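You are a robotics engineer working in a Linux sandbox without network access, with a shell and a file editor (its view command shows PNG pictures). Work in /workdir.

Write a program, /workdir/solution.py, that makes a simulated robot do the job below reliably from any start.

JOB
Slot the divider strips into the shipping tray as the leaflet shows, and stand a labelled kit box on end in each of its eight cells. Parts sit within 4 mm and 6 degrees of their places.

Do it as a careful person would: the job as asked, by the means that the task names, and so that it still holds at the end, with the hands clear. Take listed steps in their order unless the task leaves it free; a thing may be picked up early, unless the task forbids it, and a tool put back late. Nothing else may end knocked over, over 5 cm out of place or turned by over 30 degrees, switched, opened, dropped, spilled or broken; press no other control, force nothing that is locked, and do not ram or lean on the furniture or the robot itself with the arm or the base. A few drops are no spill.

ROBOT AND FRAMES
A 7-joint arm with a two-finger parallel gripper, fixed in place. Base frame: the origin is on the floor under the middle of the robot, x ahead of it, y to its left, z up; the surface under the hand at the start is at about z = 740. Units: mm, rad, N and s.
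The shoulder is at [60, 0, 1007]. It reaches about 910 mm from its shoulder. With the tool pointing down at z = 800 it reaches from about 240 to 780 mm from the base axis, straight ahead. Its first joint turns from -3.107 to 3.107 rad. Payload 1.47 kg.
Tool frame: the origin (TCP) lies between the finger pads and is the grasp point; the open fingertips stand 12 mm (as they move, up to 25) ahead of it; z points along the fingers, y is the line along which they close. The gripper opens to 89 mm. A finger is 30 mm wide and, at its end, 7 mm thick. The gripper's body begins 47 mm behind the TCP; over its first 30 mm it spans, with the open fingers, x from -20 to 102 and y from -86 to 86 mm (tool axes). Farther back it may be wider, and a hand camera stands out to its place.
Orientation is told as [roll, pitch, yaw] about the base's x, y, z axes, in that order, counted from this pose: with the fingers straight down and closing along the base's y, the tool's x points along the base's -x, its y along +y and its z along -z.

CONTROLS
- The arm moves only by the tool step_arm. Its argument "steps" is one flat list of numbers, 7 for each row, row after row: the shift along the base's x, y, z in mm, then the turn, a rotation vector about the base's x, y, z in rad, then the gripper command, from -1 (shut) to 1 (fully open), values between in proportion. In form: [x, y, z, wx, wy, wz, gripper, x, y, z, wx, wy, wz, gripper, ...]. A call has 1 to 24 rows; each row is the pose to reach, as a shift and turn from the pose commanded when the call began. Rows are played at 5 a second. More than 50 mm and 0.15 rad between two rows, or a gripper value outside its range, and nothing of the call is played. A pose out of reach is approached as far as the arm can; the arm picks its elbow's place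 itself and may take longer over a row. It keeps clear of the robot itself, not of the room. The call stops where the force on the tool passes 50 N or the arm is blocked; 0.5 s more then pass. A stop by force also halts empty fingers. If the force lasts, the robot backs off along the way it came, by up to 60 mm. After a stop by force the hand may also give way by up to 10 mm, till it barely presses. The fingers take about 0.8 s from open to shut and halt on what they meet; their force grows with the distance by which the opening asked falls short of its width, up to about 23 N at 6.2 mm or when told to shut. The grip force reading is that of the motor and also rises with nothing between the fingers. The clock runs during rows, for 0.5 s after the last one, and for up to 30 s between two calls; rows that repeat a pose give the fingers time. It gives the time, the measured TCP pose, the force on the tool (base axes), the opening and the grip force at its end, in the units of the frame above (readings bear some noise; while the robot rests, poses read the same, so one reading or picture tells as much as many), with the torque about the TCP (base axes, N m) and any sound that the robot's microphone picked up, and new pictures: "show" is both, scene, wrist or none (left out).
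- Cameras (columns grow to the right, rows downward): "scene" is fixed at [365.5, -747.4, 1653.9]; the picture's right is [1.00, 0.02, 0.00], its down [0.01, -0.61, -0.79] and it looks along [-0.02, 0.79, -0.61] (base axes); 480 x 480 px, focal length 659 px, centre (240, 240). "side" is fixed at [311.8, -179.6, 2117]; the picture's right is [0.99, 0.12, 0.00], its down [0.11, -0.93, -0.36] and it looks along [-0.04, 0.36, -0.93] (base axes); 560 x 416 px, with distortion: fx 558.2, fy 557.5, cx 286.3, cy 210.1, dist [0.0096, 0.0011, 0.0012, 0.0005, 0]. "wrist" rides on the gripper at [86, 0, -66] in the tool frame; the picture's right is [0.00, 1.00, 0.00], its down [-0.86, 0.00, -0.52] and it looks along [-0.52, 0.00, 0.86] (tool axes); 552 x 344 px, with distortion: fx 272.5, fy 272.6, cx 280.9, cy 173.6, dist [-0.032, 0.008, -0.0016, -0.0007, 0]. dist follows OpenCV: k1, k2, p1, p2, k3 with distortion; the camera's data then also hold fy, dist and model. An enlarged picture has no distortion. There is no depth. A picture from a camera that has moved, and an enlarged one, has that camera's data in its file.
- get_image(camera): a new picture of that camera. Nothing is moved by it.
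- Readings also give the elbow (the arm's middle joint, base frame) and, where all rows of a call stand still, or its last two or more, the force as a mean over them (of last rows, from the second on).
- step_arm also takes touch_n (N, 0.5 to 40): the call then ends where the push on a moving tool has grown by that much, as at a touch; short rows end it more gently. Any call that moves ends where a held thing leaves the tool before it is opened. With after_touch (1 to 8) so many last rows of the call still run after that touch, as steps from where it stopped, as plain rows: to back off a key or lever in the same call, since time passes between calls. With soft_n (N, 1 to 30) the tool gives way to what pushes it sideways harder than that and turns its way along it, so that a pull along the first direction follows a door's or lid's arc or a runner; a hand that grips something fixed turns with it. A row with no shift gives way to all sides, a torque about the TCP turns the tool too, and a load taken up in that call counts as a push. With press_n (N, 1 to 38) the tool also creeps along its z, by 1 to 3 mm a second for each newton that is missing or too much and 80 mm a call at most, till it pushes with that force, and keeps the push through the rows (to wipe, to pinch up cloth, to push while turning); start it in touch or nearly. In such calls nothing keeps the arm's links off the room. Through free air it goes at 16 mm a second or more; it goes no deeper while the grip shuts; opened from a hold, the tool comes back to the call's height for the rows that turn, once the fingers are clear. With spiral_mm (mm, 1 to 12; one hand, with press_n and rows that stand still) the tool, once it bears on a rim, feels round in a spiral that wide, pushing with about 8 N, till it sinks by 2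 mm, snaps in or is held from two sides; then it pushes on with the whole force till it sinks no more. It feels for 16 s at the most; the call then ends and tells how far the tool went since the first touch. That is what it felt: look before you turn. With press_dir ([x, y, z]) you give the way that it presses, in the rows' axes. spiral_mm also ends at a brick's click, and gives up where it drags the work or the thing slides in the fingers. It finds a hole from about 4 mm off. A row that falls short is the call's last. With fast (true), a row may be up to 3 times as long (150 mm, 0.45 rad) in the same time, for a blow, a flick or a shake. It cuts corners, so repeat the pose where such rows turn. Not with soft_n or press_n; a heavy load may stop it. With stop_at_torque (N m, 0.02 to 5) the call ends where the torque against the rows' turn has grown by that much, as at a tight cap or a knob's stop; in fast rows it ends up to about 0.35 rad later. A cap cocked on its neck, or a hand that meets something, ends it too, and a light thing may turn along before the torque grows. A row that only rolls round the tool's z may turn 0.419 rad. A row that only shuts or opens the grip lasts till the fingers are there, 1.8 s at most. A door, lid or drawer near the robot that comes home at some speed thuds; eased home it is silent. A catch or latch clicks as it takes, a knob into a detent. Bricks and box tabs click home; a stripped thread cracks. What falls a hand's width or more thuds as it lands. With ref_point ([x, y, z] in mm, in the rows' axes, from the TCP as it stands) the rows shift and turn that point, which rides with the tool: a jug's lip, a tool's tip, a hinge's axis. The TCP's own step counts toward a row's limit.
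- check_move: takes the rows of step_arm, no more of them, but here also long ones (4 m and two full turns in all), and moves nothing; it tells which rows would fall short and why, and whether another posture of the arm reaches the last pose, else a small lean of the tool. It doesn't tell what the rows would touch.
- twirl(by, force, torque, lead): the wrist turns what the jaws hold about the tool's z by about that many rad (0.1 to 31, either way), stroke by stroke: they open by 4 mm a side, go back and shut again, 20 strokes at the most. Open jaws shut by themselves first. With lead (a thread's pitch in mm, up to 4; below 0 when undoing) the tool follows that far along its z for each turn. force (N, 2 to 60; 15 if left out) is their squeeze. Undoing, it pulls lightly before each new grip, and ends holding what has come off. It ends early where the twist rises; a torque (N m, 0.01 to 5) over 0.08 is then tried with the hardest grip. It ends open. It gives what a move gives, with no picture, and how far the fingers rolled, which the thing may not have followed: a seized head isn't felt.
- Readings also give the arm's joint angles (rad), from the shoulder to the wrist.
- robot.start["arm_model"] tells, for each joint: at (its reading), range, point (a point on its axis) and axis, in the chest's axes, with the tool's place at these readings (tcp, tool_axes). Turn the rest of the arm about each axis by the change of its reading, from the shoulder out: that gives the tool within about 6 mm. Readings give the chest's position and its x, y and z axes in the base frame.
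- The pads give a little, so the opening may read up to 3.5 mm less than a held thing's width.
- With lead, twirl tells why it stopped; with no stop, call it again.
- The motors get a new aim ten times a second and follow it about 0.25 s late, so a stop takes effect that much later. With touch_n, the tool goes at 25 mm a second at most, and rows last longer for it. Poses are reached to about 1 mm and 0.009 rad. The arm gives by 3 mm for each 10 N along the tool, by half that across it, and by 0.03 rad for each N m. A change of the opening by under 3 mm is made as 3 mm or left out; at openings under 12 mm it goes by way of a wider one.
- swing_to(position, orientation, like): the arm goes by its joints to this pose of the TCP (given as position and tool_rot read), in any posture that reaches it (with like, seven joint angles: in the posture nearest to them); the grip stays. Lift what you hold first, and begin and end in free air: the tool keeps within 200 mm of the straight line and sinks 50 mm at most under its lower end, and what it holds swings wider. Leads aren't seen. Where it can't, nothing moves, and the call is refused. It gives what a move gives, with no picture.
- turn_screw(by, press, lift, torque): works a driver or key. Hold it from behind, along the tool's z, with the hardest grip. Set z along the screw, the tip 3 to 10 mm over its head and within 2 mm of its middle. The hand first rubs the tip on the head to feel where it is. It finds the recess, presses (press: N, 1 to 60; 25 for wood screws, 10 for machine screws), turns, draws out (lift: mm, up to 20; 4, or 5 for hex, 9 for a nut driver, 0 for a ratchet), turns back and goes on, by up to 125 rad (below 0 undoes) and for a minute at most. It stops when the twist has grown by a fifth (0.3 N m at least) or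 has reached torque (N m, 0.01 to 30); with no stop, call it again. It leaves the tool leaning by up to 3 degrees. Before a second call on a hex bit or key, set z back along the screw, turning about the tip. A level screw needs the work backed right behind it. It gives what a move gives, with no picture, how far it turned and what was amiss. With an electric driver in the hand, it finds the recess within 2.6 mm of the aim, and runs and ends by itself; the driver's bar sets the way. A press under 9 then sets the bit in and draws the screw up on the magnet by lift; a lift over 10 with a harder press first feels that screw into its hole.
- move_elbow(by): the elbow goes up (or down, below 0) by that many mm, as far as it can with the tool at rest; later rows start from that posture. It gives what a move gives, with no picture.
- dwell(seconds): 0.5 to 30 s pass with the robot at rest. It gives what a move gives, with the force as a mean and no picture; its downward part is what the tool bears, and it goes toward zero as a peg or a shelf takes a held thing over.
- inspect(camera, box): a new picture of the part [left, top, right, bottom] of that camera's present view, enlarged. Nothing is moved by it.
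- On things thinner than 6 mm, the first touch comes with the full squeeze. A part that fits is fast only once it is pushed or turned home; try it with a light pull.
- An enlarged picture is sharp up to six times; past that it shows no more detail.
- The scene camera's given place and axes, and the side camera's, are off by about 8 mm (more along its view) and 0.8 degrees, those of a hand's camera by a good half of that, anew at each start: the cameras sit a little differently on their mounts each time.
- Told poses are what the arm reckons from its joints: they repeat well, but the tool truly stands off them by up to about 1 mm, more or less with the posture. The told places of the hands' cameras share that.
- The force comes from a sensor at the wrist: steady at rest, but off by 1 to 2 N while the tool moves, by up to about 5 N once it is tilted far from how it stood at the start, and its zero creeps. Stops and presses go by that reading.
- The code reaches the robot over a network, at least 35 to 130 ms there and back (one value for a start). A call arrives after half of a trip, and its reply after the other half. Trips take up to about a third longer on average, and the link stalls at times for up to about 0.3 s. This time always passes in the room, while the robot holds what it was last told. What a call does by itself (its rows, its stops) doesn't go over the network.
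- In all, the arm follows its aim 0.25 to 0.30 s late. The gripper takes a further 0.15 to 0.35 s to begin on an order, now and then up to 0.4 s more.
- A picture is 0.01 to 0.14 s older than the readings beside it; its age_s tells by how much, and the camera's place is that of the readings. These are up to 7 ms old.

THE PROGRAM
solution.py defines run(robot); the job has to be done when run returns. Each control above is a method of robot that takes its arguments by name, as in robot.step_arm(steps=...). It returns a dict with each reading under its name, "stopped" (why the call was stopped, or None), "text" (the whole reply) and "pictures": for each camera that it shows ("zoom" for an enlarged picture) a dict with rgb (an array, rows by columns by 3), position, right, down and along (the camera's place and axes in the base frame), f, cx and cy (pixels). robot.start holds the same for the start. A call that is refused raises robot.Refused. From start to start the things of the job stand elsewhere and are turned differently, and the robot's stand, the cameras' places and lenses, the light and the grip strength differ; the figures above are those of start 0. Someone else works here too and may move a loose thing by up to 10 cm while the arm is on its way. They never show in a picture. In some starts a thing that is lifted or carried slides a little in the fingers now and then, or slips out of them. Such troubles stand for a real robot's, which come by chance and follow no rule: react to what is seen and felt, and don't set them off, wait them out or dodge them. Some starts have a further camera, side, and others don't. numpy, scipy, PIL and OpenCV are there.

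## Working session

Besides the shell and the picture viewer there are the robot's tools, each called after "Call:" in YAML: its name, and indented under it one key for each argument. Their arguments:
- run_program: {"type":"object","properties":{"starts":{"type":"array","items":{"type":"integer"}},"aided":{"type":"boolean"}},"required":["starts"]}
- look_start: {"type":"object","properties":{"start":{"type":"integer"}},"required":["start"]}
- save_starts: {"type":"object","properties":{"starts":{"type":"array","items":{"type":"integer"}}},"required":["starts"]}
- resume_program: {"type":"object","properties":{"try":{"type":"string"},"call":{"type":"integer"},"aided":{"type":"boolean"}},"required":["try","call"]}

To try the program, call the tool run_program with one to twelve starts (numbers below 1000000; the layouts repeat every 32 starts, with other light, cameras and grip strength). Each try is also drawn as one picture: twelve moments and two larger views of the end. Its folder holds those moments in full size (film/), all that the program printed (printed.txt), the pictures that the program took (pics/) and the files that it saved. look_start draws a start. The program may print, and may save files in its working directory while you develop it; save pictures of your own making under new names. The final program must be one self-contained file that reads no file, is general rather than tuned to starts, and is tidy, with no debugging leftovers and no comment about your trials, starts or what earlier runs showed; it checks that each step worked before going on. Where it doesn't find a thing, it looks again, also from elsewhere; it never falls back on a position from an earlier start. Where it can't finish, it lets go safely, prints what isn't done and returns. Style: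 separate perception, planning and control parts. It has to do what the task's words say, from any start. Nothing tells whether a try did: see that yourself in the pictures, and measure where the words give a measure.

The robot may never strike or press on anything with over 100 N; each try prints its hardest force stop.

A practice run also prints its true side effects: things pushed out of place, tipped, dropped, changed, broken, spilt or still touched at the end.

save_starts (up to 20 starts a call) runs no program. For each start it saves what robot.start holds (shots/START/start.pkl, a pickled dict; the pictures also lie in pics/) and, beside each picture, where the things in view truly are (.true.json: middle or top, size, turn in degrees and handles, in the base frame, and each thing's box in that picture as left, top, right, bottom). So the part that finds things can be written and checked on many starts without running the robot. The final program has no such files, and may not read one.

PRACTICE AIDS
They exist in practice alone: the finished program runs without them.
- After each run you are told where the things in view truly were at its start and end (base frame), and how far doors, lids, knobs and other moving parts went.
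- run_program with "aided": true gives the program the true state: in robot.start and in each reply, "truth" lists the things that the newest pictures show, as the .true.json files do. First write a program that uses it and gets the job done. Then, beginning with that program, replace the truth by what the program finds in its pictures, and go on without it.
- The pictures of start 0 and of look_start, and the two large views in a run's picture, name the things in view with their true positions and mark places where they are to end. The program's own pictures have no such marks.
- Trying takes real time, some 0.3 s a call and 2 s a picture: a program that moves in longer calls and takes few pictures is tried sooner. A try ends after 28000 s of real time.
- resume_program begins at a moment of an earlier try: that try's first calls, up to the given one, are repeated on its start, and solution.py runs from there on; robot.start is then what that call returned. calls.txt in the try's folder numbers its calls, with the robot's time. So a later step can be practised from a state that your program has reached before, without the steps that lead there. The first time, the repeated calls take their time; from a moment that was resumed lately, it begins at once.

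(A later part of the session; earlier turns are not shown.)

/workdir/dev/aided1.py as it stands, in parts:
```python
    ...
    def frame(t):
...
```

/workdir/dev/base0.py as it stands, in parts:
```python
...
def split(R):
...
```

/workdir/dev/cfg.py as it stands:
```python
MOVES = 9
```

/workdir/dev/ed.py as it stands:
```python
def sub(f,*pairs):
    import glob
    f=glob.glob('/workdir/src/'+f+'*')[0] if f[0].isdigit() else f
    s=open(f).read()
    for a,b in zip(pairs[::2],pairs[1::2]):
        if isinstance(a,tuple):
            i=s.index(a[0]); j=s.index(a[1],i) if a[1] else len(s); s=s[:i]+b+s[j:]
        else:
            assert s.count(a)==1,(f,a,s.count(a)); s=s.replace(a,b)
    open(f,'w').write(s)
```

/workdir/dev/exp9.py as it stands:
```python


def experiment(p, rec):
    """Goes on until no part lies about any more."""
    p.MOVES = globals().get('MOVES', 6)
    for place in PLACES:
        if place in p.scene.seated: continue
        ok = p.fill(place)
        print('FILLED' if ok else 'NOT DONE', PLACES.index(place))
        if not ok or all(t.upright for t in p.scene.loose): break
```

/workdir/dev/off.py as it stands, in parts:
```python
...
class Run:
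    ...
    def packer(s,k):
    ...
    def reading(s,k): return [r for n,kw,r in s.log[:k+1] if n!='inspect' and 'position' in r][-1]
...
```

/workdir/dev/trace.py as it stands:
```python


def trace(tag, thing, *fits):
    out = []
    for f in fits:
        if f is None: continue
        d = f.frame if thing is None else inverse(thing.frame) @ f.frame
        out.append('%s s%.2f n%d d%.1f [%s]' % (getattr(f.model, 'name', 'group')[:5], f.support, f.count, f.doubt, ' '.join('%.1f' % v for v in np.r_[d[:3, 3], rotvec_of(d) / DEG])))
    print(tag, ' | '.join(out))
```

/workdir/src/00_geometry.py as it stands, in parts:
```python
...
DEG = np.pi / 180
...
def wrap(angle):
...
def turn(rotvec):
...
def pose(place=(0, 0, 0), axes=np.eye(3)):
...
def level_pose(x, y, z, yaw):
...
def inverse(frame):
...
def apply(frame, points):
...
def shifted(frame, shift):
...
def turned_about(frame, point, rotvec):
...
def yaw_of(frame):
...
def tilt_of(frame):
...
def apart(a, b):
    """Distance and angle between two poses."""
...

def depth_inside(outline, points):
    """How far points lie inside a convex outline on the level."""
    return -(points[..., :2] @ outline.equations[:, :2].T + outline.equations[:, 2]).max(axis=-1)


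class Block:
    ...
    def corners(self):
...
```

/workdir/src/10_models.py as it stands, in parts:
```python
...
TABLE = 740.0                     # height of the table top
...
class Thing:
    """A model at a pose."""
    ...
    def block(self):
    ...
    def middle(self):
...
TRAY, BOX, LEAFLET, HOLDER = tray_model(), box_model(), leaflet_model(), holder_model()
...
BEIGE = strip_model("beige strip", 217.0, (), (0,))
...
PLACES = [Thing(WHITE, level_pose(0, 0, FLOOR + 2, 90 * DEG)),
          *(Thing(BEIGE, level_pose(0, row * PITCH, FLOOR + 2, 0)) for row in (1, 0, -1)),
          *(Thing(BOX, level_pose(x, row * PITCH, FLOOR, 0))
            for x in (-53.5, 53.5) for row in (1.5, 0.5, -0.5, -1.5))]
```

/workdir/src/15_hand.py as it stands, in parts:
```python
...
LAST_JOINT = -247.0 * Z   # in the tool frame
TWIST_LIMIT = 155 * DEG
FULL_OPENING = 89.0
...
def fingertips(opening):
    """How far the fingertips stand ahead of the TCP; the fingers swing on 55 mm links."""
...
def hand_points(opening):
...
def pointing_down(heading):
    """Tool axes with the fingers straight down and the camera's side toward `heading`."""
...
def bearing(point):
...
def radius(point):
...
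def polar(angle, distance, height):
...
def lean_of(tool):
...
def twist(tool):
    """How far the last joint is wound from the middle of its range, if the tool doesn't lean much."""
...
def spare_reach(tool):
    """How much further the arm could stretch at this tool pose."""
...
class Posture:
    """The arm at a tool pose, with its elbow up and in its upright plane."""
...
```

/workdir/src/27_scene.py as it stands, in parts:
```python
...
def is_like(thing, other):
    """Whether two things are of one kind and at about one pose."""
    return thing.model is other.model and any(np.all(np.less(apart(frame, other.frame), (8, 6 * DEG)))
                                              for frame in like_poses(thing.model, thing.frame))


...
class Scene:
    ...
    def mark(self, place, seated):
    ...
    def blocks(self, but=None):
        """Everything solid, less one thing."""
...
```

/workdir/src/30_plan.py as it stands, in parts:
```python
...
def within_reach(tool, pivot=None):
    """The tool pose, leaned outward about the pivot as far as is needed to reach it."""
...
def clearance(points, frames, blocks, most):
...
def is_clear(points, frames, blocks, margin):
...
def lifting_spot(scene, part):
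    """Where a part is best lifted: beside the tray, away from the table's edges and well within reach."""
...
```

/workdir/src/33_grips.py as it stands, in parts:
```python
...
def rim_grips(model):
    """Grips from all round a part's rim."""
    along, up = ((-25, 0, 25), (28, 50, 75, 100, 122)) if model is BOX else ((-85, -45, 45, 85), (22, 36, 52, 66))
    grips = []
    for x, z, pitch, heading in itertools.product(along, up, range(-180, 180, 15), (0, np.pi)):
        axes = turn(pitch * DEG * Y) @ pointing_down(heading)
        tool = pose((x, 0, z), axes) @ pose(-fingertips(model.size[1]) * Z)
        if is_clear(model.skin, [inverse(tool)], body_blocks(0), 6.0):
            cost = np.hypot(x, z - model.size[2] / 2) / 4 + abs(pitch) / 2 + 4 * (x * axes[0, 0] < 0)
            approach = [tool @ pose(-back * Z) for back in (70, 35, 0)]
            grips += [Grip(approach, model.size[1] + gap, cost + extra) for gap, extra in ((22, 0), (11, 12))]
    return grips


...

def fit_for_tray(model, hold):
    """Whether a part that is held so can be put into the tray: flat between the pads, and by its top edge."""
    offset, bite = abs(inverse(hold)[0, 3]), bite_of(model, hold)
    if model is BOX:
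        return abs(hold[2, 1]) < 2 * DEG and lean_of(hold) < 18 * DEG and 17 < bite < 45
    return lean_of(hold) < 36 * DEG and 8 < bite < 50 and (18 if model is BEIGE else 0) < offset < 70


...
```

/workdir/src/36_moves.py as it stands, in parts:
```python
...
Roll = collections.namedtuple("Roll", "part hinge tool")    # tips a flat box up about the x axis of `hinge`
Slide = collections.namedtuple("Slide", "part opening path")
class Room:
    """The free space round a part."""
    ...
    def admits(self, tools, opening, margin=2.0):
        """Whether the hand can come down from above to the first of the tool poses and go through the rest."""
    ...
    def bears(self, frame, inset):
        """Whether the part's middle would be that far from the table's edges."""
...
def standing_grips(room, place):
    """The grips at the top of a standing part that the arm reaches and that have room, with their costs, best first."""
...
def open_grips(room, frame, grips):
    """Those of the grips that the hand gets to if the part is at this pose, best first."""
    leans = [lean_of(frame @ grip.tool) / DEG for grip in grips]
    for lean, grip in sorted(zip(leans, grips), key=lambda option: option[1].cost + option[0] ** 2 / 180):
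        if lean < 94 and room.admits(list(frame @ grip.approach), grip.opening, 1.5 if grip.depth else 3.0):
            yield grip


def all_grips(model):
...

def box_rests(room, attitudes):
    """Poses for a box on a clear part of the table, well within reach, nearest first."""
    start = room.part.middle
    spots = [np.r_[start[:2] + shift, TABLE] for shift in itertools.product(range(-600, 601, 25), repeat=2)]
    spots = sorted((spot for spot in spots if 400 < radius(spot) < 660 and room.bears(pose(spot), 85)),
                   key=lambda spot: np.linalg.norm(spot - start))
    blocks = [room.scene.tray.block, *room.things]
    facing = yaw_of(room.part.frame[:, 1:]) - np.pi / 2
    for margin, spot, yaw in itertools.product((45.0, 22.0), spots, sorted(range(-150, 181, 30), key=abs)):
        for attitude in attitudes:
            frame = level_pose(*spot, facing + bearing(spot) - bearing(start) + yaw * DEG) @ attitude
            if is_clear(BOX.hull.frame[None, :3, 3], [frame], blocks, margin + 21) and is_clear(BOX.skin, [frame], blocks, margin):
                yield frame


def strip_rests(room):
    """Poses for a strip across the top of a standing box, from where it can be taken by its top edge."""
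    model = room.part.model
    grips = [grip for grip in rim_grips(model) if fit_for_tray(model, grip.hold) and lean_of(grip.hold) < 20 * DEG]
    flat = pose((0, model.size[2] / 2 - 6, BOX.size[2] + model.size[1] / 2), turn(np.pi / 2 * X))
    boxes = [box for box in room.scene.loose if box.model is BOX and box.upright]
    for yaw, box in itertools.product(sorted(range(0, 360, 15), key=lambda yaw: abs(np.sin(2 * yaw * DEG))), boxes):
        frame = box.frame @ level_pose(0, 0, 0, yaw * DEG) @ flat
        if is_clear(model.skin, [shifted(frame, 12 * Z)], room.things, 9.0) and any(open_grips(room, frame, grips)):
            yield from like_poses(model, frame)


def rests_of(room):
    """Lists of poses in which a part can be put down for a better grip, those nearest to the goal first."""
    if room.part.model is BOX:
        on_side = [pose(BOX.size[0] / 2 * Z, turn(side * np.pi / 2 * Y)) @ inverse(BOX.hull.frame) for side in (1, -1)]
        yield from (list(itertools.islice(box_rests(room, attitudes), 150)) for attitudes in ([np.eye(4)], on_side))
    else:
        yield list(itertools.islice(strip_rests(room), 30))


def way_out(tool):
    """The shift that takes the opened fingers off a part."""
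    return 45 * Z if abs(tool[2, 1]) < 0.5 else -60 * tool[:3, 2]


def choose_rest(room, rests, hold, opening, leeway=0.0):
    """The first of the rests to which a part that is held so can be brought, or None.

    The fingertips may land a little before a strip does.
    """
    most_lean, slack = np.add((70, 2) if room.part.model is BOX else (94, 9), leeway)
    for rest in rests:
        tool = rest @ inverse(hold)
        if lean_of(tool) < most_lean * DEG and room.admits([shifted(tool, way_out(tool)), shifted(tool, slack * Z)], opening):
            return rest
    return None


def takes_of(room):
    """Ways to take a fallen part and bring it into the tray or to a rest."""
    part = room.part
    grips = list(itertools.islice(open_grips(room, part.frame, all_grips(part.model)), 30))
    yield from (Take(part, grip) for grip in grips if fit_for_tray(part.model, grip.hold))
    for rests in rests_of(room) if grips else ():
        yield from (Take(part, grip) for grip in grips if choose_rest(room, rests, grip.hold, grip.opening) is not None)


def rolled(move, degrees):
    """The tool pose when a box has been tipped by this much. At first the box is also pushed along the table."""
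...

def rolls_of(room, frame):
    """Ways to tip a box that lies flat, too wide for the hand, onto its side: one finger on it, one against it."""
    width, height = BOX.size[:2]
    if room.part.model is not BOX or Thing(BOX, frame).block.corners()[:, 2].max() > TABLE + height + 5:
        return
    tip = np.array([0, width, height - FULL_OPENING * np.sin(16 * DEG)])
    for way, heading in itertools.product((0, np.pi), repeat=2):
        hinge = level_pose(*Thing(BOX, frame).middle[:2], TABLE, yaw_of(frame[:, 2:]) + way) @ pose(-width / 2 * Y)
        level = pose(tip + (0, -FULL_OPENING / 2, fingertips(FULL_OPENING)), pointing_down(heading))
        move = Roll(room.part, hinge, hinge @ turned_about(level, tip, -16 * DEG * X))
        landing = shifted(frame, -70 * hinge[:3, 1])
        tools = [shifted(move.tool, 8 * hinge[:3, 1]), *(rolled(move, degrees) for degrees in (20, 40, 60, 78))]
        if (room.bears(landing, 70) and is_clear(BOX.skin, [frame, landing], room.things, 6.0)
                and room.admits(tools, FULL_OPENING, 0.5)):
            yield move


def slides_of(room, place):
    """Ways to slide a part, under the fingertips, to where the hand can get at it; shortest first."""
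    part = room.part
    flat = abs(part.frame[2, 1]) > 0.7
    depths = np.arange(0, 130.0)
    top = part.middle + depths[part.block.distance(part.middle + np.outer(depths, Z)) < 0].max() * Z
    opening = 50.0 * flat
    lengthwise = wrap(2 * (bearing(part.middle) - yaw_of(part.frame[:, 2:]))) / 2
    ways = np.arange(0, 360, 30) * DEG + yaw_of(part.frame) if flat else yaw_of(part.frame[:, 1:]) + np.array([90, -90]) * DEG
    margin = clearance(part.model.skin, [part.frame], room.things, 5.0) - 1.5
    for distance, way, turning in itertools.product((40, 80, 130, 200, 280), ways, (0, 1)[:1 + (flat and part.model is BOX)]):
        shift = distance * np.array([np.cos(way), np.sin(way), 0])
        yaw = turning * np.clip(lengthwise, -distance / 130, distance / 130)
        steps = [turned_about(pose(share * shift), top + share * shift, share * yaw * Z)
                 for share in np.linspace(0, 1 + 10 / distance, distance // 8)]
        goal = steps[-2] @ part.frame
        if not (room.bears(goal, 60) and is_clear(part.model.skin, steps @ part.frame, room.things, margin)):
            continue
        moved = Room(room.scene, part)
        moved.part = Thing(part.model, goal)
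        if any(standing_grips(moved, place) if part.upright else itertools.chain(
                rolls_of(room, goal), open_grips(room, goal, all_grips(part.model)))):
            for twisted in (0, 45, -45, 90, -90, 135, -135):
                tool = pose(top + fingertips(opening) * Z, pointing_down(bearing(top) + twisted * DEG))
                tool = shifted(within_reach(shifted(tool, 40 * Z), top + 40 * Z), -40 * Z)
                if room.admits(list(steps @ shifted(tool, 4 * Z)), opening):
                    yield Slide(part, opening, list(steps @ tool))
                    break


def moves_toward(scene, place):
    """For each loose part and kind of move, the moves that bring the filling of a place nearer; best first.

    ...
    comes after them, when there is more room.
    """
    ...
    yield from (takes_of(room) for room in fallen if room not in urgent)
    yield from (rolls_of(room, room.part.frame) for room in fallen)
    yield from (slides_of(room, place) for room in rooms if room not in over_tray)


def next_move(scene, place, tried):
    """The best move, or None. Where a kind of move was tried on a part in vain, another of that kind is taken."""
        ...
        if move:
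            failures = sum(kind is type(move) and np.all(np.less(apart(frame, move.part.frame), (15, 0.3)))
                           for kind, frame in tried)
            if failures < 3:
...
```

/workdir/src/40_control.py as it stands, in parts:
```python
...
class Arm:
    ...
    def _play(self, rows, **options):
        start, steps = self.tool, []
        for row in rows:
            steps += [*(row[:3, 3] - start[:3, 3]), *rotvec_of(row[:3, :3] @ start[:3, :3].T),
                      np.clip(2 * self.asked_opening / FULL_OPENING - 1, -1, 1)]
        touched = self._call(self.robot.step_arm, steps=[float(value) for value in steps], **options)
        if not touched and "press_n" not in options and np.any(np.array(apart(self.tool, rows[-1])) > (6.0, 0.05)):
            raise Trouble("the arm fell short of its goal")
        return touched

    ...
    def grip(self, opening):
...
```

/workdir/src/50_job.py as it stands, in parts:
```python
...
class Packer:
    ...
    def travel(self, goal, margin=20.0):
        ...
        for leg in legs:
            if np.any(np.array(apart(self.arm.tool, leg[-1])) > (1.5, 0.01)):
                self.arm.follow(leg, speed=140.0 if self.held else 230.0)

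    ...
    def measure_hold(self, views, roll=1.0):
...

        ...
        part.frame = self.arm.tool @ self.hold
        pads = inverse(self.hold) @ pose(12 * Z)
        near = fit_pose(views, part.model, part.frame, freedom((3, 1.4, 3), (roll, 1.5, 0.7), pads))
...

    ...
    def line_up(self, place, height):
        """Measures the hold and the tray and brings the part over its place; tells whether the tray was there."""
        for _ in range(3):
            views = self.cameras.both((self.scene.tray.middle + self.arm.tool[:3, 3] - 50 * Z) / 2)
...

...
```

View /workdir/viz/a.png

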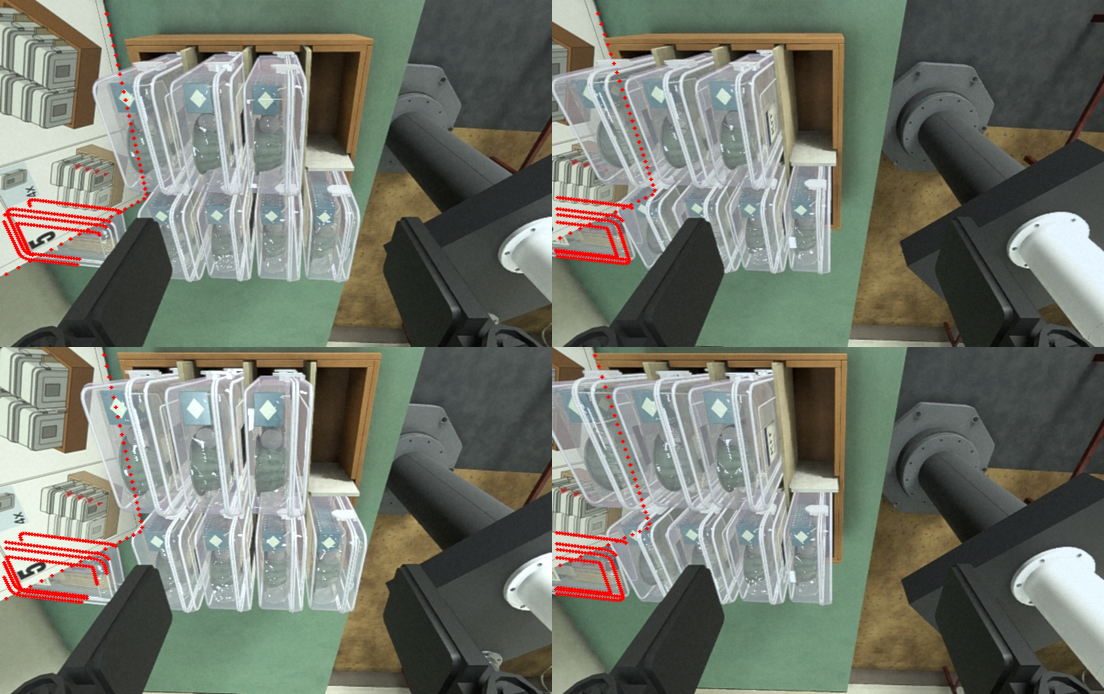

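```bash
cd /workdir && python3 - <<'EOF'
exec(open('/workdir/dev/off.py').read())
R=Run('044_start77'); n=len(R.log)-1; sc=R.packer(n).scene
part=sc.loose[0]; room=Room(sc,part)
top=part.middle+21*Z; opening=50.
lengthwise = wrap(2 * (bearing(part.middle) - yaw_of(part.frame[:, 2:]))) / 2; print(lengthwise/DEG)
ways = np.arange(0, 360, 30) * DEG + yaw_of(part.frame)
for distance, way, turning in itertools.product((40, 80, 130, 200, 280), ways, (0, 1)):
    shift = distance * np.array([np.cos(way), np.sin(way), 0])
    yaw = turning * np.clip(lengthwise, -distance / 130, distance / 130)
    steps = [turned_about(pose(share * shift), top + share * shift, share * yaw * Z) for share in np.linspace(0, 1 + 10 / distance, distance // 8)]
    goal = steps[-2] @ part.frame
    if not (room.bears(goal, 60) and is_clear(part.model.skin, steps @ part.frame, room.things, 3.5)): continue
    tool = pose(top + fingertips(opening) * Z, pointing_down(bearing(top) + 90 * DEG))
    tool = shifted(within_reach(shifted(tool, 40 * Z), top + 40 * Z), -40 * Z)
    print(distance,round(wrap(way)/DEG),turning,any(rolls_of(room,goal)),room.admits(list(steps @ shifted(tool, 4 * Z)), opening), round(radius(Thing(BOX,goal).middle)),end=' | ')
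EOF
```

```text
5.6886897899804305
40 -51 0 False False 760 | 40 -51 1 False False 760 | 40 -21 0 False False 779 | 40 -21 1 False False 779 | 40 99 0 False False 785 | 40 99 1 False False 785 | 40 129 0 False False 767 | 40 129 1 False False 767 | 40 159 0 False True 748 | 40 159 1 False True 748 | 40 -171 0 False True 733 | 40 -171 1 False True 733 | 40 -141 0 False True 725 | 40 -141 1 False True 725 | 80 -51 0 False False 759 | 80 -51 1 False False 759 | 80 129 0 False False 775 | 80 129 1 False False 775 | 80 159 0 False True 733 | 80 159 1 False True 733 | 80 -171 0 False True 699 | 80 -171 1 False True 699 | 80 -141 0 False True 683 | 80 -141 1 False True 683 | 130 -51 0 False False 761 | 130 -51 1 False False 761 | 130 129 0 False False 787 | 130 129 1 False False 787 | 130 159 0 False True 719 | 130 159 1 False True 719 | 130 -171 0 False True 661 | 130 -171 1 False True 661 | 130 -141 0 False True 633 | 130 -141 1 False True 633 | 200 129 0 False False 808 | 200 129 1 False False 808 | 200 159 0 False True 704 | 200 159 1 False True 704 | 200 -171 0 False True 611 | 200 -171 1 False True 611 | 200 -141 0 False True 563 | 200 -141 1 False True 563 | 280 129 0 False False 839 | 280 129 1 False False 839 | 280 159 0 False True 696 | 280 159 1 False True 696 | 280 -171 0 False True 559 | 280 -171 1 False True 559 | 280 -141 0 False False 483 | 280 -141 1 False False 483 | 
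```

```bash
cd /workdir && python3 - <<'EOF'
exec(open('/workdir/dev/off.py').read())
R=Run('044_start77'); n=len(R.log)-1; sc=R.packer(n).scene
part=sc.loose[0]; room=Room(sc,part); print(part.block.corners()[:,2])
width,height=98,42
tip = np.array([0, width, height - FULL_OPENING * np.sin(16 * DEG)])
for d,w in ((200,-171),(280,-171),(200,-141)):
  frame=shifted(part.frame,d*np.array([np.cos(w*DEG),np.sin(w*DEG),0]))
  for way, heading in itertools.product((0, np.pi), repeat=2):
    hinge = level_pose(*Thing(BOX, frame).middle[:2], TABLE, yaw_of(frame[:, 2:]) + way) @ pose(-width / 2 * Y)
    level = pose(tip + (0, -FULL_OPENING / 2, fingertips(FULL_OPENING)), pointing_down(heading))
    move = Roll(room.part, hinge, hinge @ turned_about(level, tip, -16 * DEG * X))
    landing = shifted(frame, -70 * hinge[:3, 1])
    tools = [shifted(move.tool, 8 * hinge[:3, 1]), *(rolled(move, degrees) for degrees in (20, 40, 60, 78))]
    P=[Posture(t) for t in tools]; low=np.vstack([apply(t,hand_points(89.)) for t in tools])
    print(d,w,round(way),round(heading),room.bears(landing,70),is_clear(BOX.skin, [frame, landing], room.things, 6.0),[int(p.easy) for p in P],[round(bearing(p.spine[0])/DEG) for p in P][-1],round(spare_reach(tools[-1])),round(twist(tools[-1])/DEG),'hand %.1f spine %.0f bounds %.0f'%(clearance(hand_points(89.),tools,room.blocks,60),clearance(np.vstack([p.spine for p in P]),[np.eye(4)],room.blocks,200),depth_inside(room.bounds,low[low[:,2]<TABLE+300]).min()))
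print('free table: feasible by radius / axis angle from radial')
class Free(Room):
    def __init__(s): s.blocks=room.blocks[:1]; s.things=[]; s.part=part; s.bounds=ConvexHull([[-3e3,-3e3],[3e3,-3e3],[0,5e3]])
    def bears(s,*a): return True
for r in range(400,760,40):
    print(r,[len(list(rolls_of(Free(),level_pose(*polar(0.3,r,761),0.3+a*DEG+np.pi/2)@pose(axes=turn(X*np.pi/2))@inverse(BOX.hull.frame)))) for a in range(0,91,10)])
EOF
```

```text
[783.31 782.08 741.31 740.08 782.3  781.06 740.3  739.07]
200 -171 0 0 True True [1, 1, 1, 1, 1] 29 113 12 hand -19.3 spine 75 bounds 140
200 -171 0 3 True True [0, 0, 0, 0, 0] 29 113 -168 hand -19.3 spine 75 bounds 189
200 -171 3 0 True True [0, 0, 1, 0, 0] 80 -55 141 hand 11.4 spine 171 bounds -35
200 -171 3 3 True True [1, 1, 1, 0, 0] 80 -55 -39 hand 11.4 spine 171 bounds -35
280 -171 0 0 True True [1, 1, 1, 1, 1] 32 188 10 hand -20.4 spine 81 bounds 167
280 -171 0 3 True True [1, 0, 0, 0, 0] 32 188 -170 hand -20.4 spine 81 bounds 167
280 -171 3 0 True True [0, 1, 1, 1, 0] 86 -34 135 hand 11.4 spine 200 bounds -57
280 -171 3 3 True True [1, 1, 1, 1, 0] 86 -34 -45 hand 11.4 spine 200 bounds -57
200 -141 0 0 True False [1, 1, 1, 1, 1] 18 107 22 hand -21.0 spine 78 bounds 168
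200 -141 0 3 True False [0, 0, 0, 0, 0] 18 107 -158 hand -21.0 spine 78 bounds 221
200 -141 3 0 True True [0, 0, 0, 1, 1] 74 30 146 hand -20.2 spine 134 bounds 69
200 -141 3 3 True True [1, 1, 1, 1, 1] 74 30 -34 hand -20.2 spine 134 bounds 69
free table: feasible by radius / axis angle from radial
400 [2, 2, 2, 1, 1, 0, 0, 0, 0, 0]
440 [2, 2, 2, 2, 1, 0, 0, 0, 0, 0]
480 [2, 2, 2, 2, 1, 0, 0, 0, 0, 0]
520 [2, 2, 2, 1, 1, 0, 0, 0, 0, 0]
560 [2, 2, 1, 1, 1, 0, 0, 0, 0, 0]
600 [2, 1, 1, 1, 1, 1, 0, 0, 0, 0]
640 [0, 1, 1, 1, 1, 1, 0, 0, 0, 0]
680 [0, 1, 1, 0, 0, 0, 0, 0, 0, 0]
720 [0, 0, 0, 0, 0, 0, 0, 0, 0, 0]
```

```bash
cd /workdir && python3 - <<'EOF'
exec(open('/workdir/dev/ed.py').read())
sub('36',('def slides_of','def moves_toward'),'''def slide_ways(part):
    """Series of small moves that slide a part, shortest first. One that could topple only goes lengthwise;
    a flat box is also turned on the way, so that it lies about in line with the arm."""
    flat = abs(part.frame[2, 1]) > 0.7
    ways = np.arange(0, 360, 22.5) * DEG + yaw_of(part.frame) if flat else yaw_of(part.frame[:, 1:]) + np.r_[90, -90] * DEG
    slants = (0, 25, -25) if flat and part.model is BOX else ()
    for distance, way in itertools.product((40, 80, 130, 190, 260, 340), ways):
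        shift = distance * np.array([np.cos(way), np.sin(way), 0])
        lengthwise = bearing(part.middle + shift) - yaw_of(part.frame[:, 2:])
        for yaw in {0, *np.clip(wrap(2 * (lengthwise + np.array(slants) * DEG)) / 2, -distance / 130, distance / 130)}:
            yield [turned_about(pose(share * shift), part.middle + share * shift, share * yaw * Z)
                   for share in np.linspace(0, 1, distance // 8)]


def slide_along(room, steps):
    """The move that slides a part so under the fingertips, or None if there is no room for it."""
    part = room.part
    margin = clearance(part.model.skin, [part.frame], room.things, 5.0) - 1.5
    if not is_clear(part.model.skin, steps @ part.frame, room.things, margin):
        return None
    plumb = part.middle + np.outer(np.arange(130), Z)
    top, opening = plumb[part.block.distance(plumb) < 0][-1], 50.0 * (abs(part.frame[2, 1]) > 0.7)
    for twisted in (0, 45, -45, 90, -90, 135, -135):
        tool = pose(top + (40 + fingertips(opening)) * Z, pointing_down(bearing(top) + twisted * DEG))
        tool = shifted(within_reach(tool, top + 40 * Z), -40 * Z)
        if room.admits(list(steps @ shifted(tool, 4 * Z)), opening):
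            return Slide(part, opening, list(steps @ tool))
    return None


def slides_of(room, place):
    """Ways to slide a part to where the hand can get at it, or else nearer to the middle of the work."""
    part, spot, nearer = room.part, lifting_spot(room.scene, room.part), []
    for steps in slide_ways(part):
        there = copy.copy(room)
        there.part = Thing(part.model, steps[-1] @ part.frame)
        if not room.bears(there.part.frame, 60):
            continue
        if any(standing_grips(there, place) if part.upright else
               itertools.chain(rolls_of(there), open_grips(room, there.part.frame, all_grips(part.model)))):
            yield from filter(None, [slide_along(room, steps)])
        gain = np.linalg.norm(part.middle - spot) - np.linalg.norm(there.part.middle - spot)
        nearer += [(gain, steps)] * int(gain > 30)
    yield from filter(None, (slide_along(room, steps) for _, steps in sorted(nearer, key=lambda option: -option[0])))


''',
'def rolls_of(room, frame):','def rolls_of(room):',
'''    width, height = BOX.size[:2]
    if room.part.model is not BOX or Thing(BOX, frame).block.corners()''','''    (width, height), frame = BOX.size[:2], room.part.frame
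    if room.part.model is not BOX or room.part.block.corners()''',
'Thing(BOX, frame).middle[:2]','room.part.middle[:2]',
'rolls_of(room, room.part.frame)','rolls_of(room)',
'(70, 2)','(77, 2)',
'''        if lean < 94 and room.admits(list(frame @ grip.approach), grip.opening, 1.5 if grip.depth else 3.0):
''','''        if (lean < 94 and is_balanced(room.part.model, frame, grip.hold)
                and room.admits(list(frame @ grip.approach), grip.opening, 1.5 if grip.depth else 3.0)):
''',
'''        if lean_of(tool) < most_lean * DEG and room.admits([shifted(tool, way_out(tool)), shifted(tool, slack * Z)], opening):
''','''        if (lean_of(tool) < most_lean * DEG and is_balanced(room.part.model, rest, hold, leeway)
                and room.admits([shifted(tool, way_out(tool)), shifted(tool, slack * Z)], opening)):
''',
'''    for rests in rests_of(room) if grips else ():
''','''    for rests in rests_of(room) if grips else ():
        rests = [rest for rest in rests if np.any(np.greater(apart(rest, part.frame), (60, 25 * DEG)))]
''')
sub('33',('''    along, up = ((-25, 0, 25)''','        if is_clear(model.skin'),'''    along, up = ((-16, -8, 0, 8, 16), (40, 58, 75, 92, 110, 128)) if model is BOX else ((-95, -45, 45, 95), (10, 30, 58, 78))
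    grips = []
    for x, z, pitch, heading in itertools.product(along, up, range(-180, 180, 15), (0, np.pi)):
        tool = pose((x, 0, z), turn(pitch * DEG * Y) @ pointing_down(heading)) @ inverse(PADS)
''',
'def fit_for_tray','''def is_balanced(model, frame, hold, leeway=0.0):
    """Whether a part that is held so at this pose hangs under the pads; else a box's weight turns it between them."""
    lever = (frame @ (inverse(hold) @ PADS - model.hull.frame))[:2, 3]
    return model is not BOX or np.linalg.norm(lever) < 19 + leeway + 14 * fit_for_tray(model, hold)


def fit_for_tray''')
sub('15','TWIST_LIMIT = ','PADS = pose(12 * Z)       # the middle of the pads, in the tool frame\nTWIST_LIMIT = ')
sub('50','pads = inverse(self.hold) @ pose(12 * Z)','pads = inverse(self.hold) @ PADS')
sub('40','''        start, steps = self.tool, []
''','''        start, steps = self.tool, []
        give = np.linalg.norm(self.reading["contact_force"])
''','''        if not touched and "press_n" not in options and np.any(np.array(apart(self.tool, rows[-1])) > (6.0, 0.05)):
''','''        if not touched and "press_n" not in options and not is_near(self.tool, rows[-1], 6 + give, 3):
''')
sub('00','def depth_inside','''def is_near(a, b, distance, degrees):
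    return np.all(np.less(apart(a, b), (distance, degrees * DEG)))


def depth_inside''')
sub('36','np.any(np.greater(apart(rest, part.frame), (60, 25 * DEG)))','not is_near(rest, part.frame, 60, 25)',
'''sum(kind is type(move) and np.all(np.less(apart(frame, move.part.frame), (15, 0.3)))
                           for kind, frame in tried)''','''sum(kind is type(move) and is_near(frame, move.part.frame, 15, 17) for kind, frame in tried)''')
sub('27','''any(np.all(np.less(apart(frame, other.frame), (8, 6 * DEG)))
''','''any(is_near(frame, other.frame, 8, 6)
''')
sub('50','if np.any(np.array(apart(self.arm.tool, leg[-1])) > (1.5, 0.01)):','if not is_near(self.arm.tool, leg[-1], 1.5, 0.6):')
EOF
./build.sh dev/trace.py dev/cfg.py dev/exp9.py dev/harness.py
cat > dev/t12.py <<'EOF'
"""Plays the planner on made-up fallen parts, with ideal outcomes."""
exec(open('/workdir/dev/off.py').read())
rng=np.random.default_rng(int(sys.argv[1])); kinds=sys.argv[2].split(','); N=int(sys.argv[3])
bases=[Run(d) for d in ('029_start71','029_start74','029_start77','028_start46','028_start48','028_start65')]
def desc(m):
    if isinstance(m,Take): return f"T{lean_of(m.part.frame @ m.grip.tool) / DEG:.0f}"+(f"d{m.grip.depth}" if m.grip.depth else '')
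    return 'R' if isinstance(m,Roll) else f"S{np.linalg.norm(m.path[-1][:3,3]-m.path[0][:3,3]):.0f}"
for trial in range(N):
    kind=kinds[trial%len(kinds)]; R=bases[rng.integers(len(bases))]; sc=R.packer(len(R.log)-1).scene
    model=BEIGE if kind=='strip' else BOX
    sc.seated=[]; sc.loose=[t for t in sc.loose if t.model is BOX and t.upright and kind=='strip']
    for p in PLACES[:3 if kind=='strip' else 11]: sc.mark(p,True)
    place=PLACES[len(sc.seated)]
    att={'flat':(21,X*np.pi/2*rng.choice([-1,1])),'strip':(2,X*np.pi/2*rng.choice([-1,1])),'side':(49,Y*np.pi/2*rng.choice([-1,1])),'head':(75,Y*np.pi),'up':(75,0*Y)}[kind]
    while True:
        c=apply(sc.tray.frame,((1 if kind=='strip' else -1)*rng.uniform(100,480),rng.uniform(-170,300),att[0]))
        part=Thing(model,level_pose(*c,rng.uniform(0,7))@pose(axes=turn(att[1]))@inverse(model.hull.frame))
        if depth_inside(sc.table,c)>10 and radius(c)<790 and is_clear(model.skin,[part.frame],[sc.tray.block,*sc.blocks()],1): break
    sc.loose.append(part); tried=[]; out=[]; t0=time.time(); ok=False
    for _ in range(9):
        m=next_move(sc,place,tried)
        if not m: break
        tried.append((type(m),part.frame)); out.append(desc(m))
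        if isinstance(m,Slide): part.frame=m.path[-1]@inverse(m.path[0])@part.frame
        elif isinstance(m,Roll): part.frame=shifted(turned_about(part.frame,m.hinge[:3,3],m.hinge[:3,0]*np.pi/2),-14*m.hinge[:3,1])
        elif fit_for_tray(model,m.grip.hold): ok=True; break
        else:
            room=Room(sc,part); part.frame=choose_rest(room,itertools.chain.from_iterable(rests_of(room)),m.grip.hold,m.grip.opening,5.); out[-1]+=f">{lean_of(part.frame@m.grip.tool)/DEG:.0f}"
    print(trial,kind,apply(inverse(sc.tray.frame),c)[:2].round(),round(radius(c)),' '.join(out),'' if ok else 'FAIL','%.0fs'%(time.time()-t0),flush=True)
EOF
(timeout 500 python3 dev/t12.py 1 flat,flat,side,head 24 > /tmp/a.txt 2>&1 &  timeout 500 python3 dev/t12.py 2 strip,side,up 24 > /tmp/b.txt 2>&1; wait); cat /tmp/a.txt /tmp/b.txt
```

```text
2272 solution.py
Traceback (most recent call last):
  File "/workdir/dev/t12.py", line 21, in <module>
    m=next_move(sc,place,tried)
  File "<string>", line 1603, in next_move
  File "<string>", line 1498, in takes_of
  File "<string>", line 1437, in all_grips
  File "<string>", line 1302, in rim_grips
NameError: name 'axes' is not defined. Did you mean: 'bases'?
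Traceback (most recent call last):
  File "/workdir/dev/t12.py", line 21, in <module>
    m=next_move(sc,place,tried)
  File "<string>", line 1603, in next_move
  File "<string>", line 1498, in takes_of
  File "<string>", line 1437, in all_grips
  File "<string>", line 1302, in rim_grips
NameError: name 'axes' is not defined. Did you mean: 'bases'?
```

```bash
cd /workdir && sed -i 's/4 \* (x \* axes\[0, 0\] < 0)/4 * (x * tool[0, 0] < 0)/' src/33_grips.py; (timeout 560 python3 dev/t12.py 1 flat,flat,side,head 24 > /tmp/a.txt 2>&1 &  timeout 560 python3 dev/t12.py 2 strip,side,up 24 > /tmp/b.txt 2>&1; wait); cat /tmp/a.txt /tmp/b.txt
```

```text
0 flat [-155.  276.] 743 S128 R T0>0 T0>0 T0>0 S40 T15>75 T0  16s
1 flat [-255.   88.] 715 S40 R T0>0 T0>0 T0>0 T0>0 S40 T0>0 S40 FAIL 7s
2 side [-272. -107.] 547 T30>60 T0  1s
3 head [-385.  -38.] 668 S40 S40 S40 S40 S40 S40 S80 S80 FAIL 7s
4 flat [-375.   84.] 659 S130 R T0>0 T0>0 T0>0 S40 T0>0 T0>0 T0>0 FAIL 12s
5 flat [-296. -116.] 494 S130 R T15>75 T0  7s
6 side [-275. -141.] 332 T0>0 T0>0 T0>0 T0>0 S40 T0>0 T0>0 T0>0 S40 FAIL 5s
7 head [-199.  225.] 779 T60>30 T15>75 T0  2s
8 flat [-156.  215.] 763 S184 R T15>75 T0  11s
9 flat [-405.  -80.] 585 S130 R T30>60 T0  8s
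10 side [-433.   52.] 726 T15>15 T0>0 T0>0 T0>0 S40 T15>75 T0  4s
11 head [-182.  130.] 731  FAIL 3s
12 flat [-324. -158.] 535 S80 R T30>60 T0  4s
13 flat [-436.  140.] 649 S40 R T15>75 T0  2s
14 side [-416. -141.] 547 T15>75 T0  1s
15 head [-220.  155.] 620 S40 S40 S40 S40 S40 S40 S40 S40 S40 FAIL 9s
16 flat [-200.   28.] 507 S40 R T15>75 T0  3s
17 flat [-376.  137.] 627 R T15>75 T0  2s
18 side [-408.   -9.] 704 T30>60 T0  1s
19 head [-192.  -49.] 564 T60>30 T15>75 T0  3s
20 flat [-365. -110.] 599 S190 S40 R T15>75 T0  19s
21 flat [-273.  106.] 635 S40 R T0>0 T0>0 T0>0 S40 T0>0 T0>0 T0>0 FAIL 5s
22 side [-270.    3.] 588 T15>75 T0  2s
23 head [-219.  -23.] 496 S40 S40 S40 S40 S40 S40 S40 S40 S40 FAIL 8s
0 strip [ 409. -127.] 598 T0d1>0 T90  11s
1 side [-314.  -99.] 517 T30>60 T0  2s
2 up [-249.  -82.] 502 T0  1s
3 strip [358. 229.] 760 S40 T0d1>0 T90  13s
4 side [-326.  235.] 711 T30>60 T0  1s
5 up [-415.   64.] 571 T0  1s
6 strip [417.  11.] 616 T0d1>0 T90  11s
7 side [-255.  -78.] 508 T15>75 T0  2s
8 up [-336.   67.] 549 T0  1s
9 strip [104. 219.] 771  FAIL 16s
10 side [-269.  -20.] 566 T30>60 T0  2s
11 up [-299. -167.] 452 T0  1s
12 strip [ 402. -145.] 579 T0d1>0 T90  9s
13 side [-197.  122.] 678 T15>75 T0  1s
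14 up [-413.   87.] 667 T0  1s
15 strip [439. -56.] 761 T0d1>0 T90  7s
16 side [-280.  -85.] 450 T15>75 T0  2s
17 up [-470.   -8.] 636 T0  1s
18 strip [475. -55.] 696 T0d1>0 T90  11s
19 side [-337.   62.] 602 T15>75 T0  2s
20 up [-350.  268.] 788 T20>20 T0  1s
21 strip [449.  57.] 771  FAIL 14s
22 side [-272.  169.] 665 T0>0 T0>0 T0>0 T0>0 S40 T0>0 T0>0 T0>0 T0>0 FAIL 7s
23 up [-230.    3.] 574 T0  1s
```

```bash
cd /workdir && python3 - <<'EOF'
exec(open('/workdir/dev/ed.py').read())
sub('36',('def box_rests','def strip_rests'),'''def box_rests(room, attitudes):
    """Poses for a box on a clear part of the table, well within reach; roomy ones first, then near ones."""
    start, blocks = room.part.middle, [room.scene.tray.block, *room.things]
    spots = [np.r_[start[:2] + shift, TABLE] for shift in itertools.product(range(-600, 601, 50), repeat=2)]
    spots = sorted((spot for spot in spots if 400 < radius(spot) < 660 and room.bears(pose(spot), 85)),
                   key=lambda spot: np.linalg.norm(spot - start) - 4 * clearance([spot], [np.eye(4)], blocks, 100.0))
    facing = yaw_of(room.part.frame[:, 1:]) - np.pi / 2
    for spot, yaw, attitude in itertools.product(spots, sorted(range(-150, 181, 30), key=abs), attitudes):
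        frame = level_pose(*spot, facing + bearing(spot) - bearing(start) + yaw * DEG) @ attitude
        if is_clear(BOX.skin, [frame], blocks, 22.0):
            yield frame


''',
('def rests_of','def way_out'),'''def rests_of(room):
    """Lists of poses in which a part can be put down for a better grip, those nearest to the goal first.

    A box is turned by a quarter at a time: from its head to a side, and from there to its foot.
    """
    if room.part.model is not BOX:
        yield list(itertools.islice(strip_rests(room), 30))
        return
    stages = [[pose(BOX.size[axis] / 2 * Z, turn(angle * DEG * Y)) @ inverse(BOX.hull.frame) for angle in angles]
              for axis, angles in ((2, [0]), (0, [90, -90]), (2, [180]))]
    yield list(box_rests(room, stages[0]))
    for better, attitudes in zip(stages, stages[1:]):
        grips = [grip for grip in rim_grips(BOX) if any(can_lower(BOX, frame, grip.hold) for frame in better)]
        yield list(itertools.islice((rest for rest in box_rests(room, attitudes) if any(open_grips(room, rest, grips))), 40))


''',
('def choose_rest','def takes_of'),'''def choose_rest(room, rests, hold, opening, leeway=0.0):
    """The first of the rests to which a part that is held so can be brought, or None.

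    The fingertips may land a little before a strip does.
    """
    slack = leeway + (2 if room.part.model is BOX else 9)
    for rest in rests:
        tool = rest @ inverse(hold)
        if (can_lower(room.part.model, rest, hold, leeway)
                and room.admits([shifted(tool, way_out(tool)), shifted(tool, slack * Z)], opening)):
            return rest
    return None


''','''        rests = [rest for rest in rests if not is_near(rest, part.frame, 60, 25)]
''','''        rests = [rest for rest in rests if not is_near(rest, part.frame, 40, 25)]
''')
sub('33','def fit_for_tray','''def can_lower(model, frame, hold, leeway=0.0):
    """Whether a part that is held so can be put down at this pose, given room."""
    most_lean = leeway + (77 if model is BOX else 94)
    return lean_of(frame @ inverse(hold)) < most_lean * DEG and is_balanced(model, frame, hold, leeway)


def fit_for_tray''')
EOF
(timeout 560 python3 dev/t12.py 1 flat,flat,side,head 24 > /tmp/a.txt 2>&1 &  timeout 560 python3 dev/t12.py 3 flat,flat,side 30 > /tmp/b.txt 2>&1; wait); cat /tmp/a.txt /tmp/b.txt | grep -vE "[0-9] (S[0-9]+ )?(R )?T(15|30)>(75|60) T0  "
```

```text
1 flat [-255.   88.] 715 S40 R T0>0 T15>15 T15>15 T15>15 S40 T0>0 T15>75 FAIL 15s
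4 flat [-375.   84.] 659 S130 R T0>0 T15>15 T15>15 T0>0 S40 T0>0 T15>75 FAIL 15s
11 head [-182.  130.] 731  FAIL 2s
21 flat [-273.  106.] 635 S40 R T0>0 T15>15 T15>15 T0>0 S40 T0>0 T15>75 FAIL 11s
3 flat [-101.  288.] 733  FAIL 12s
```

```bash
cd /workdir && cat > /tmp/d.py <<'EOF'
import sys; sys.argv=['',1,'flat,flat,side,head',2]
src=open('/workdir/dev/t12.py').read().replace("for _ in range(9):","for _ in range(3):")
exec(src)
room=Room(sc,part); print(part.middle,tilt_of(part.frame)/DEG, part.frame[2,:3])
G=list(open_grips(room,part.frame,all_grips(BOX))); rests=next(rests_of(room)); print(len(G),len(rests),len({tuple(r[:2,3]) for r in rests}))
for g in G:
    if lean_of(g.hold)<80*DEG: print((g.tool@PADS)[:3,3],round(lean_of(g.hold)/DEG),round(g.tool[2,0],2),g.opening,can_lower(BOX,rests[0],g.hold),sum(choose_rest(room,[r],g.hold,g.opening) is not None for r in rests), sum(Posture(r@g.tool).easy for r in rests))
EOF
python3 /tmp/d.py
```

```text
0 flat [-155.  276.] 743 S128 R T0>0 FAIL 8s
1 flat [-255.   88.] 715 S40 R T0>0 FAIL 3s
[153.39 646.32 789.  ] 89.99999999999999 [1. 0. 0.]
64 180 18
[ 8.  0. 75.] 75 -0.97 64.0 True 0 48
[ 8.  0. 58.] 75 -0.97 64.0 True 0 48
[16.  0. 58.] 75 -0.97 64.0 True 0 47
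[ 8.  0. 75.] 75 -0.97 53.0 True 0 48
[ 8.  0. 58.] 75 -0.97 53.0 True 0 48
[16.  0. 58.] 75 -0.97 53.0 True 0 47
```

```bash
cd /workdir && python3 - <<'EOF'
exec(open('/workdir/dev/ed.py').read())
sub('36','''        grips = [grip for grip in rim_grips(BOX) if any(can_lower(BOX, frame, grip.hold) for frame in better)]
''','''        grips = [grip for grip, frame in itertools.product(rim_grips(BOX), better) if can_lower(BOX, frame, grip.hold)
                 and apply(frame @ grip.tool, hand_points(grip.opening))[:, 2].min() > 3]
''','all_grips(part.model)), 30))','all_grips(part.model)), 60))')
EOF
(timeout 560 python3 dev/t12.py 1 flat,flat,side,head 24 > /tmp/a.txt 2>&1 &  timeout 560 python3 dev/t12.py 4 flat,flat,side 36 > /tmp/b.txt 2>&1; wait); cat /tmp/a.txt /tmp/b.txt | grep -vE "[0-9] (S[0-9]+ )?(R )?T(15|30)>(75|60) T0  "
```

```text
11 head [-182.  130.] 731  FAIL 2s
14 side [-258.  256.] 741  FAIL 1s
32 side [-280.  204.] 730  FAIL 1s
```

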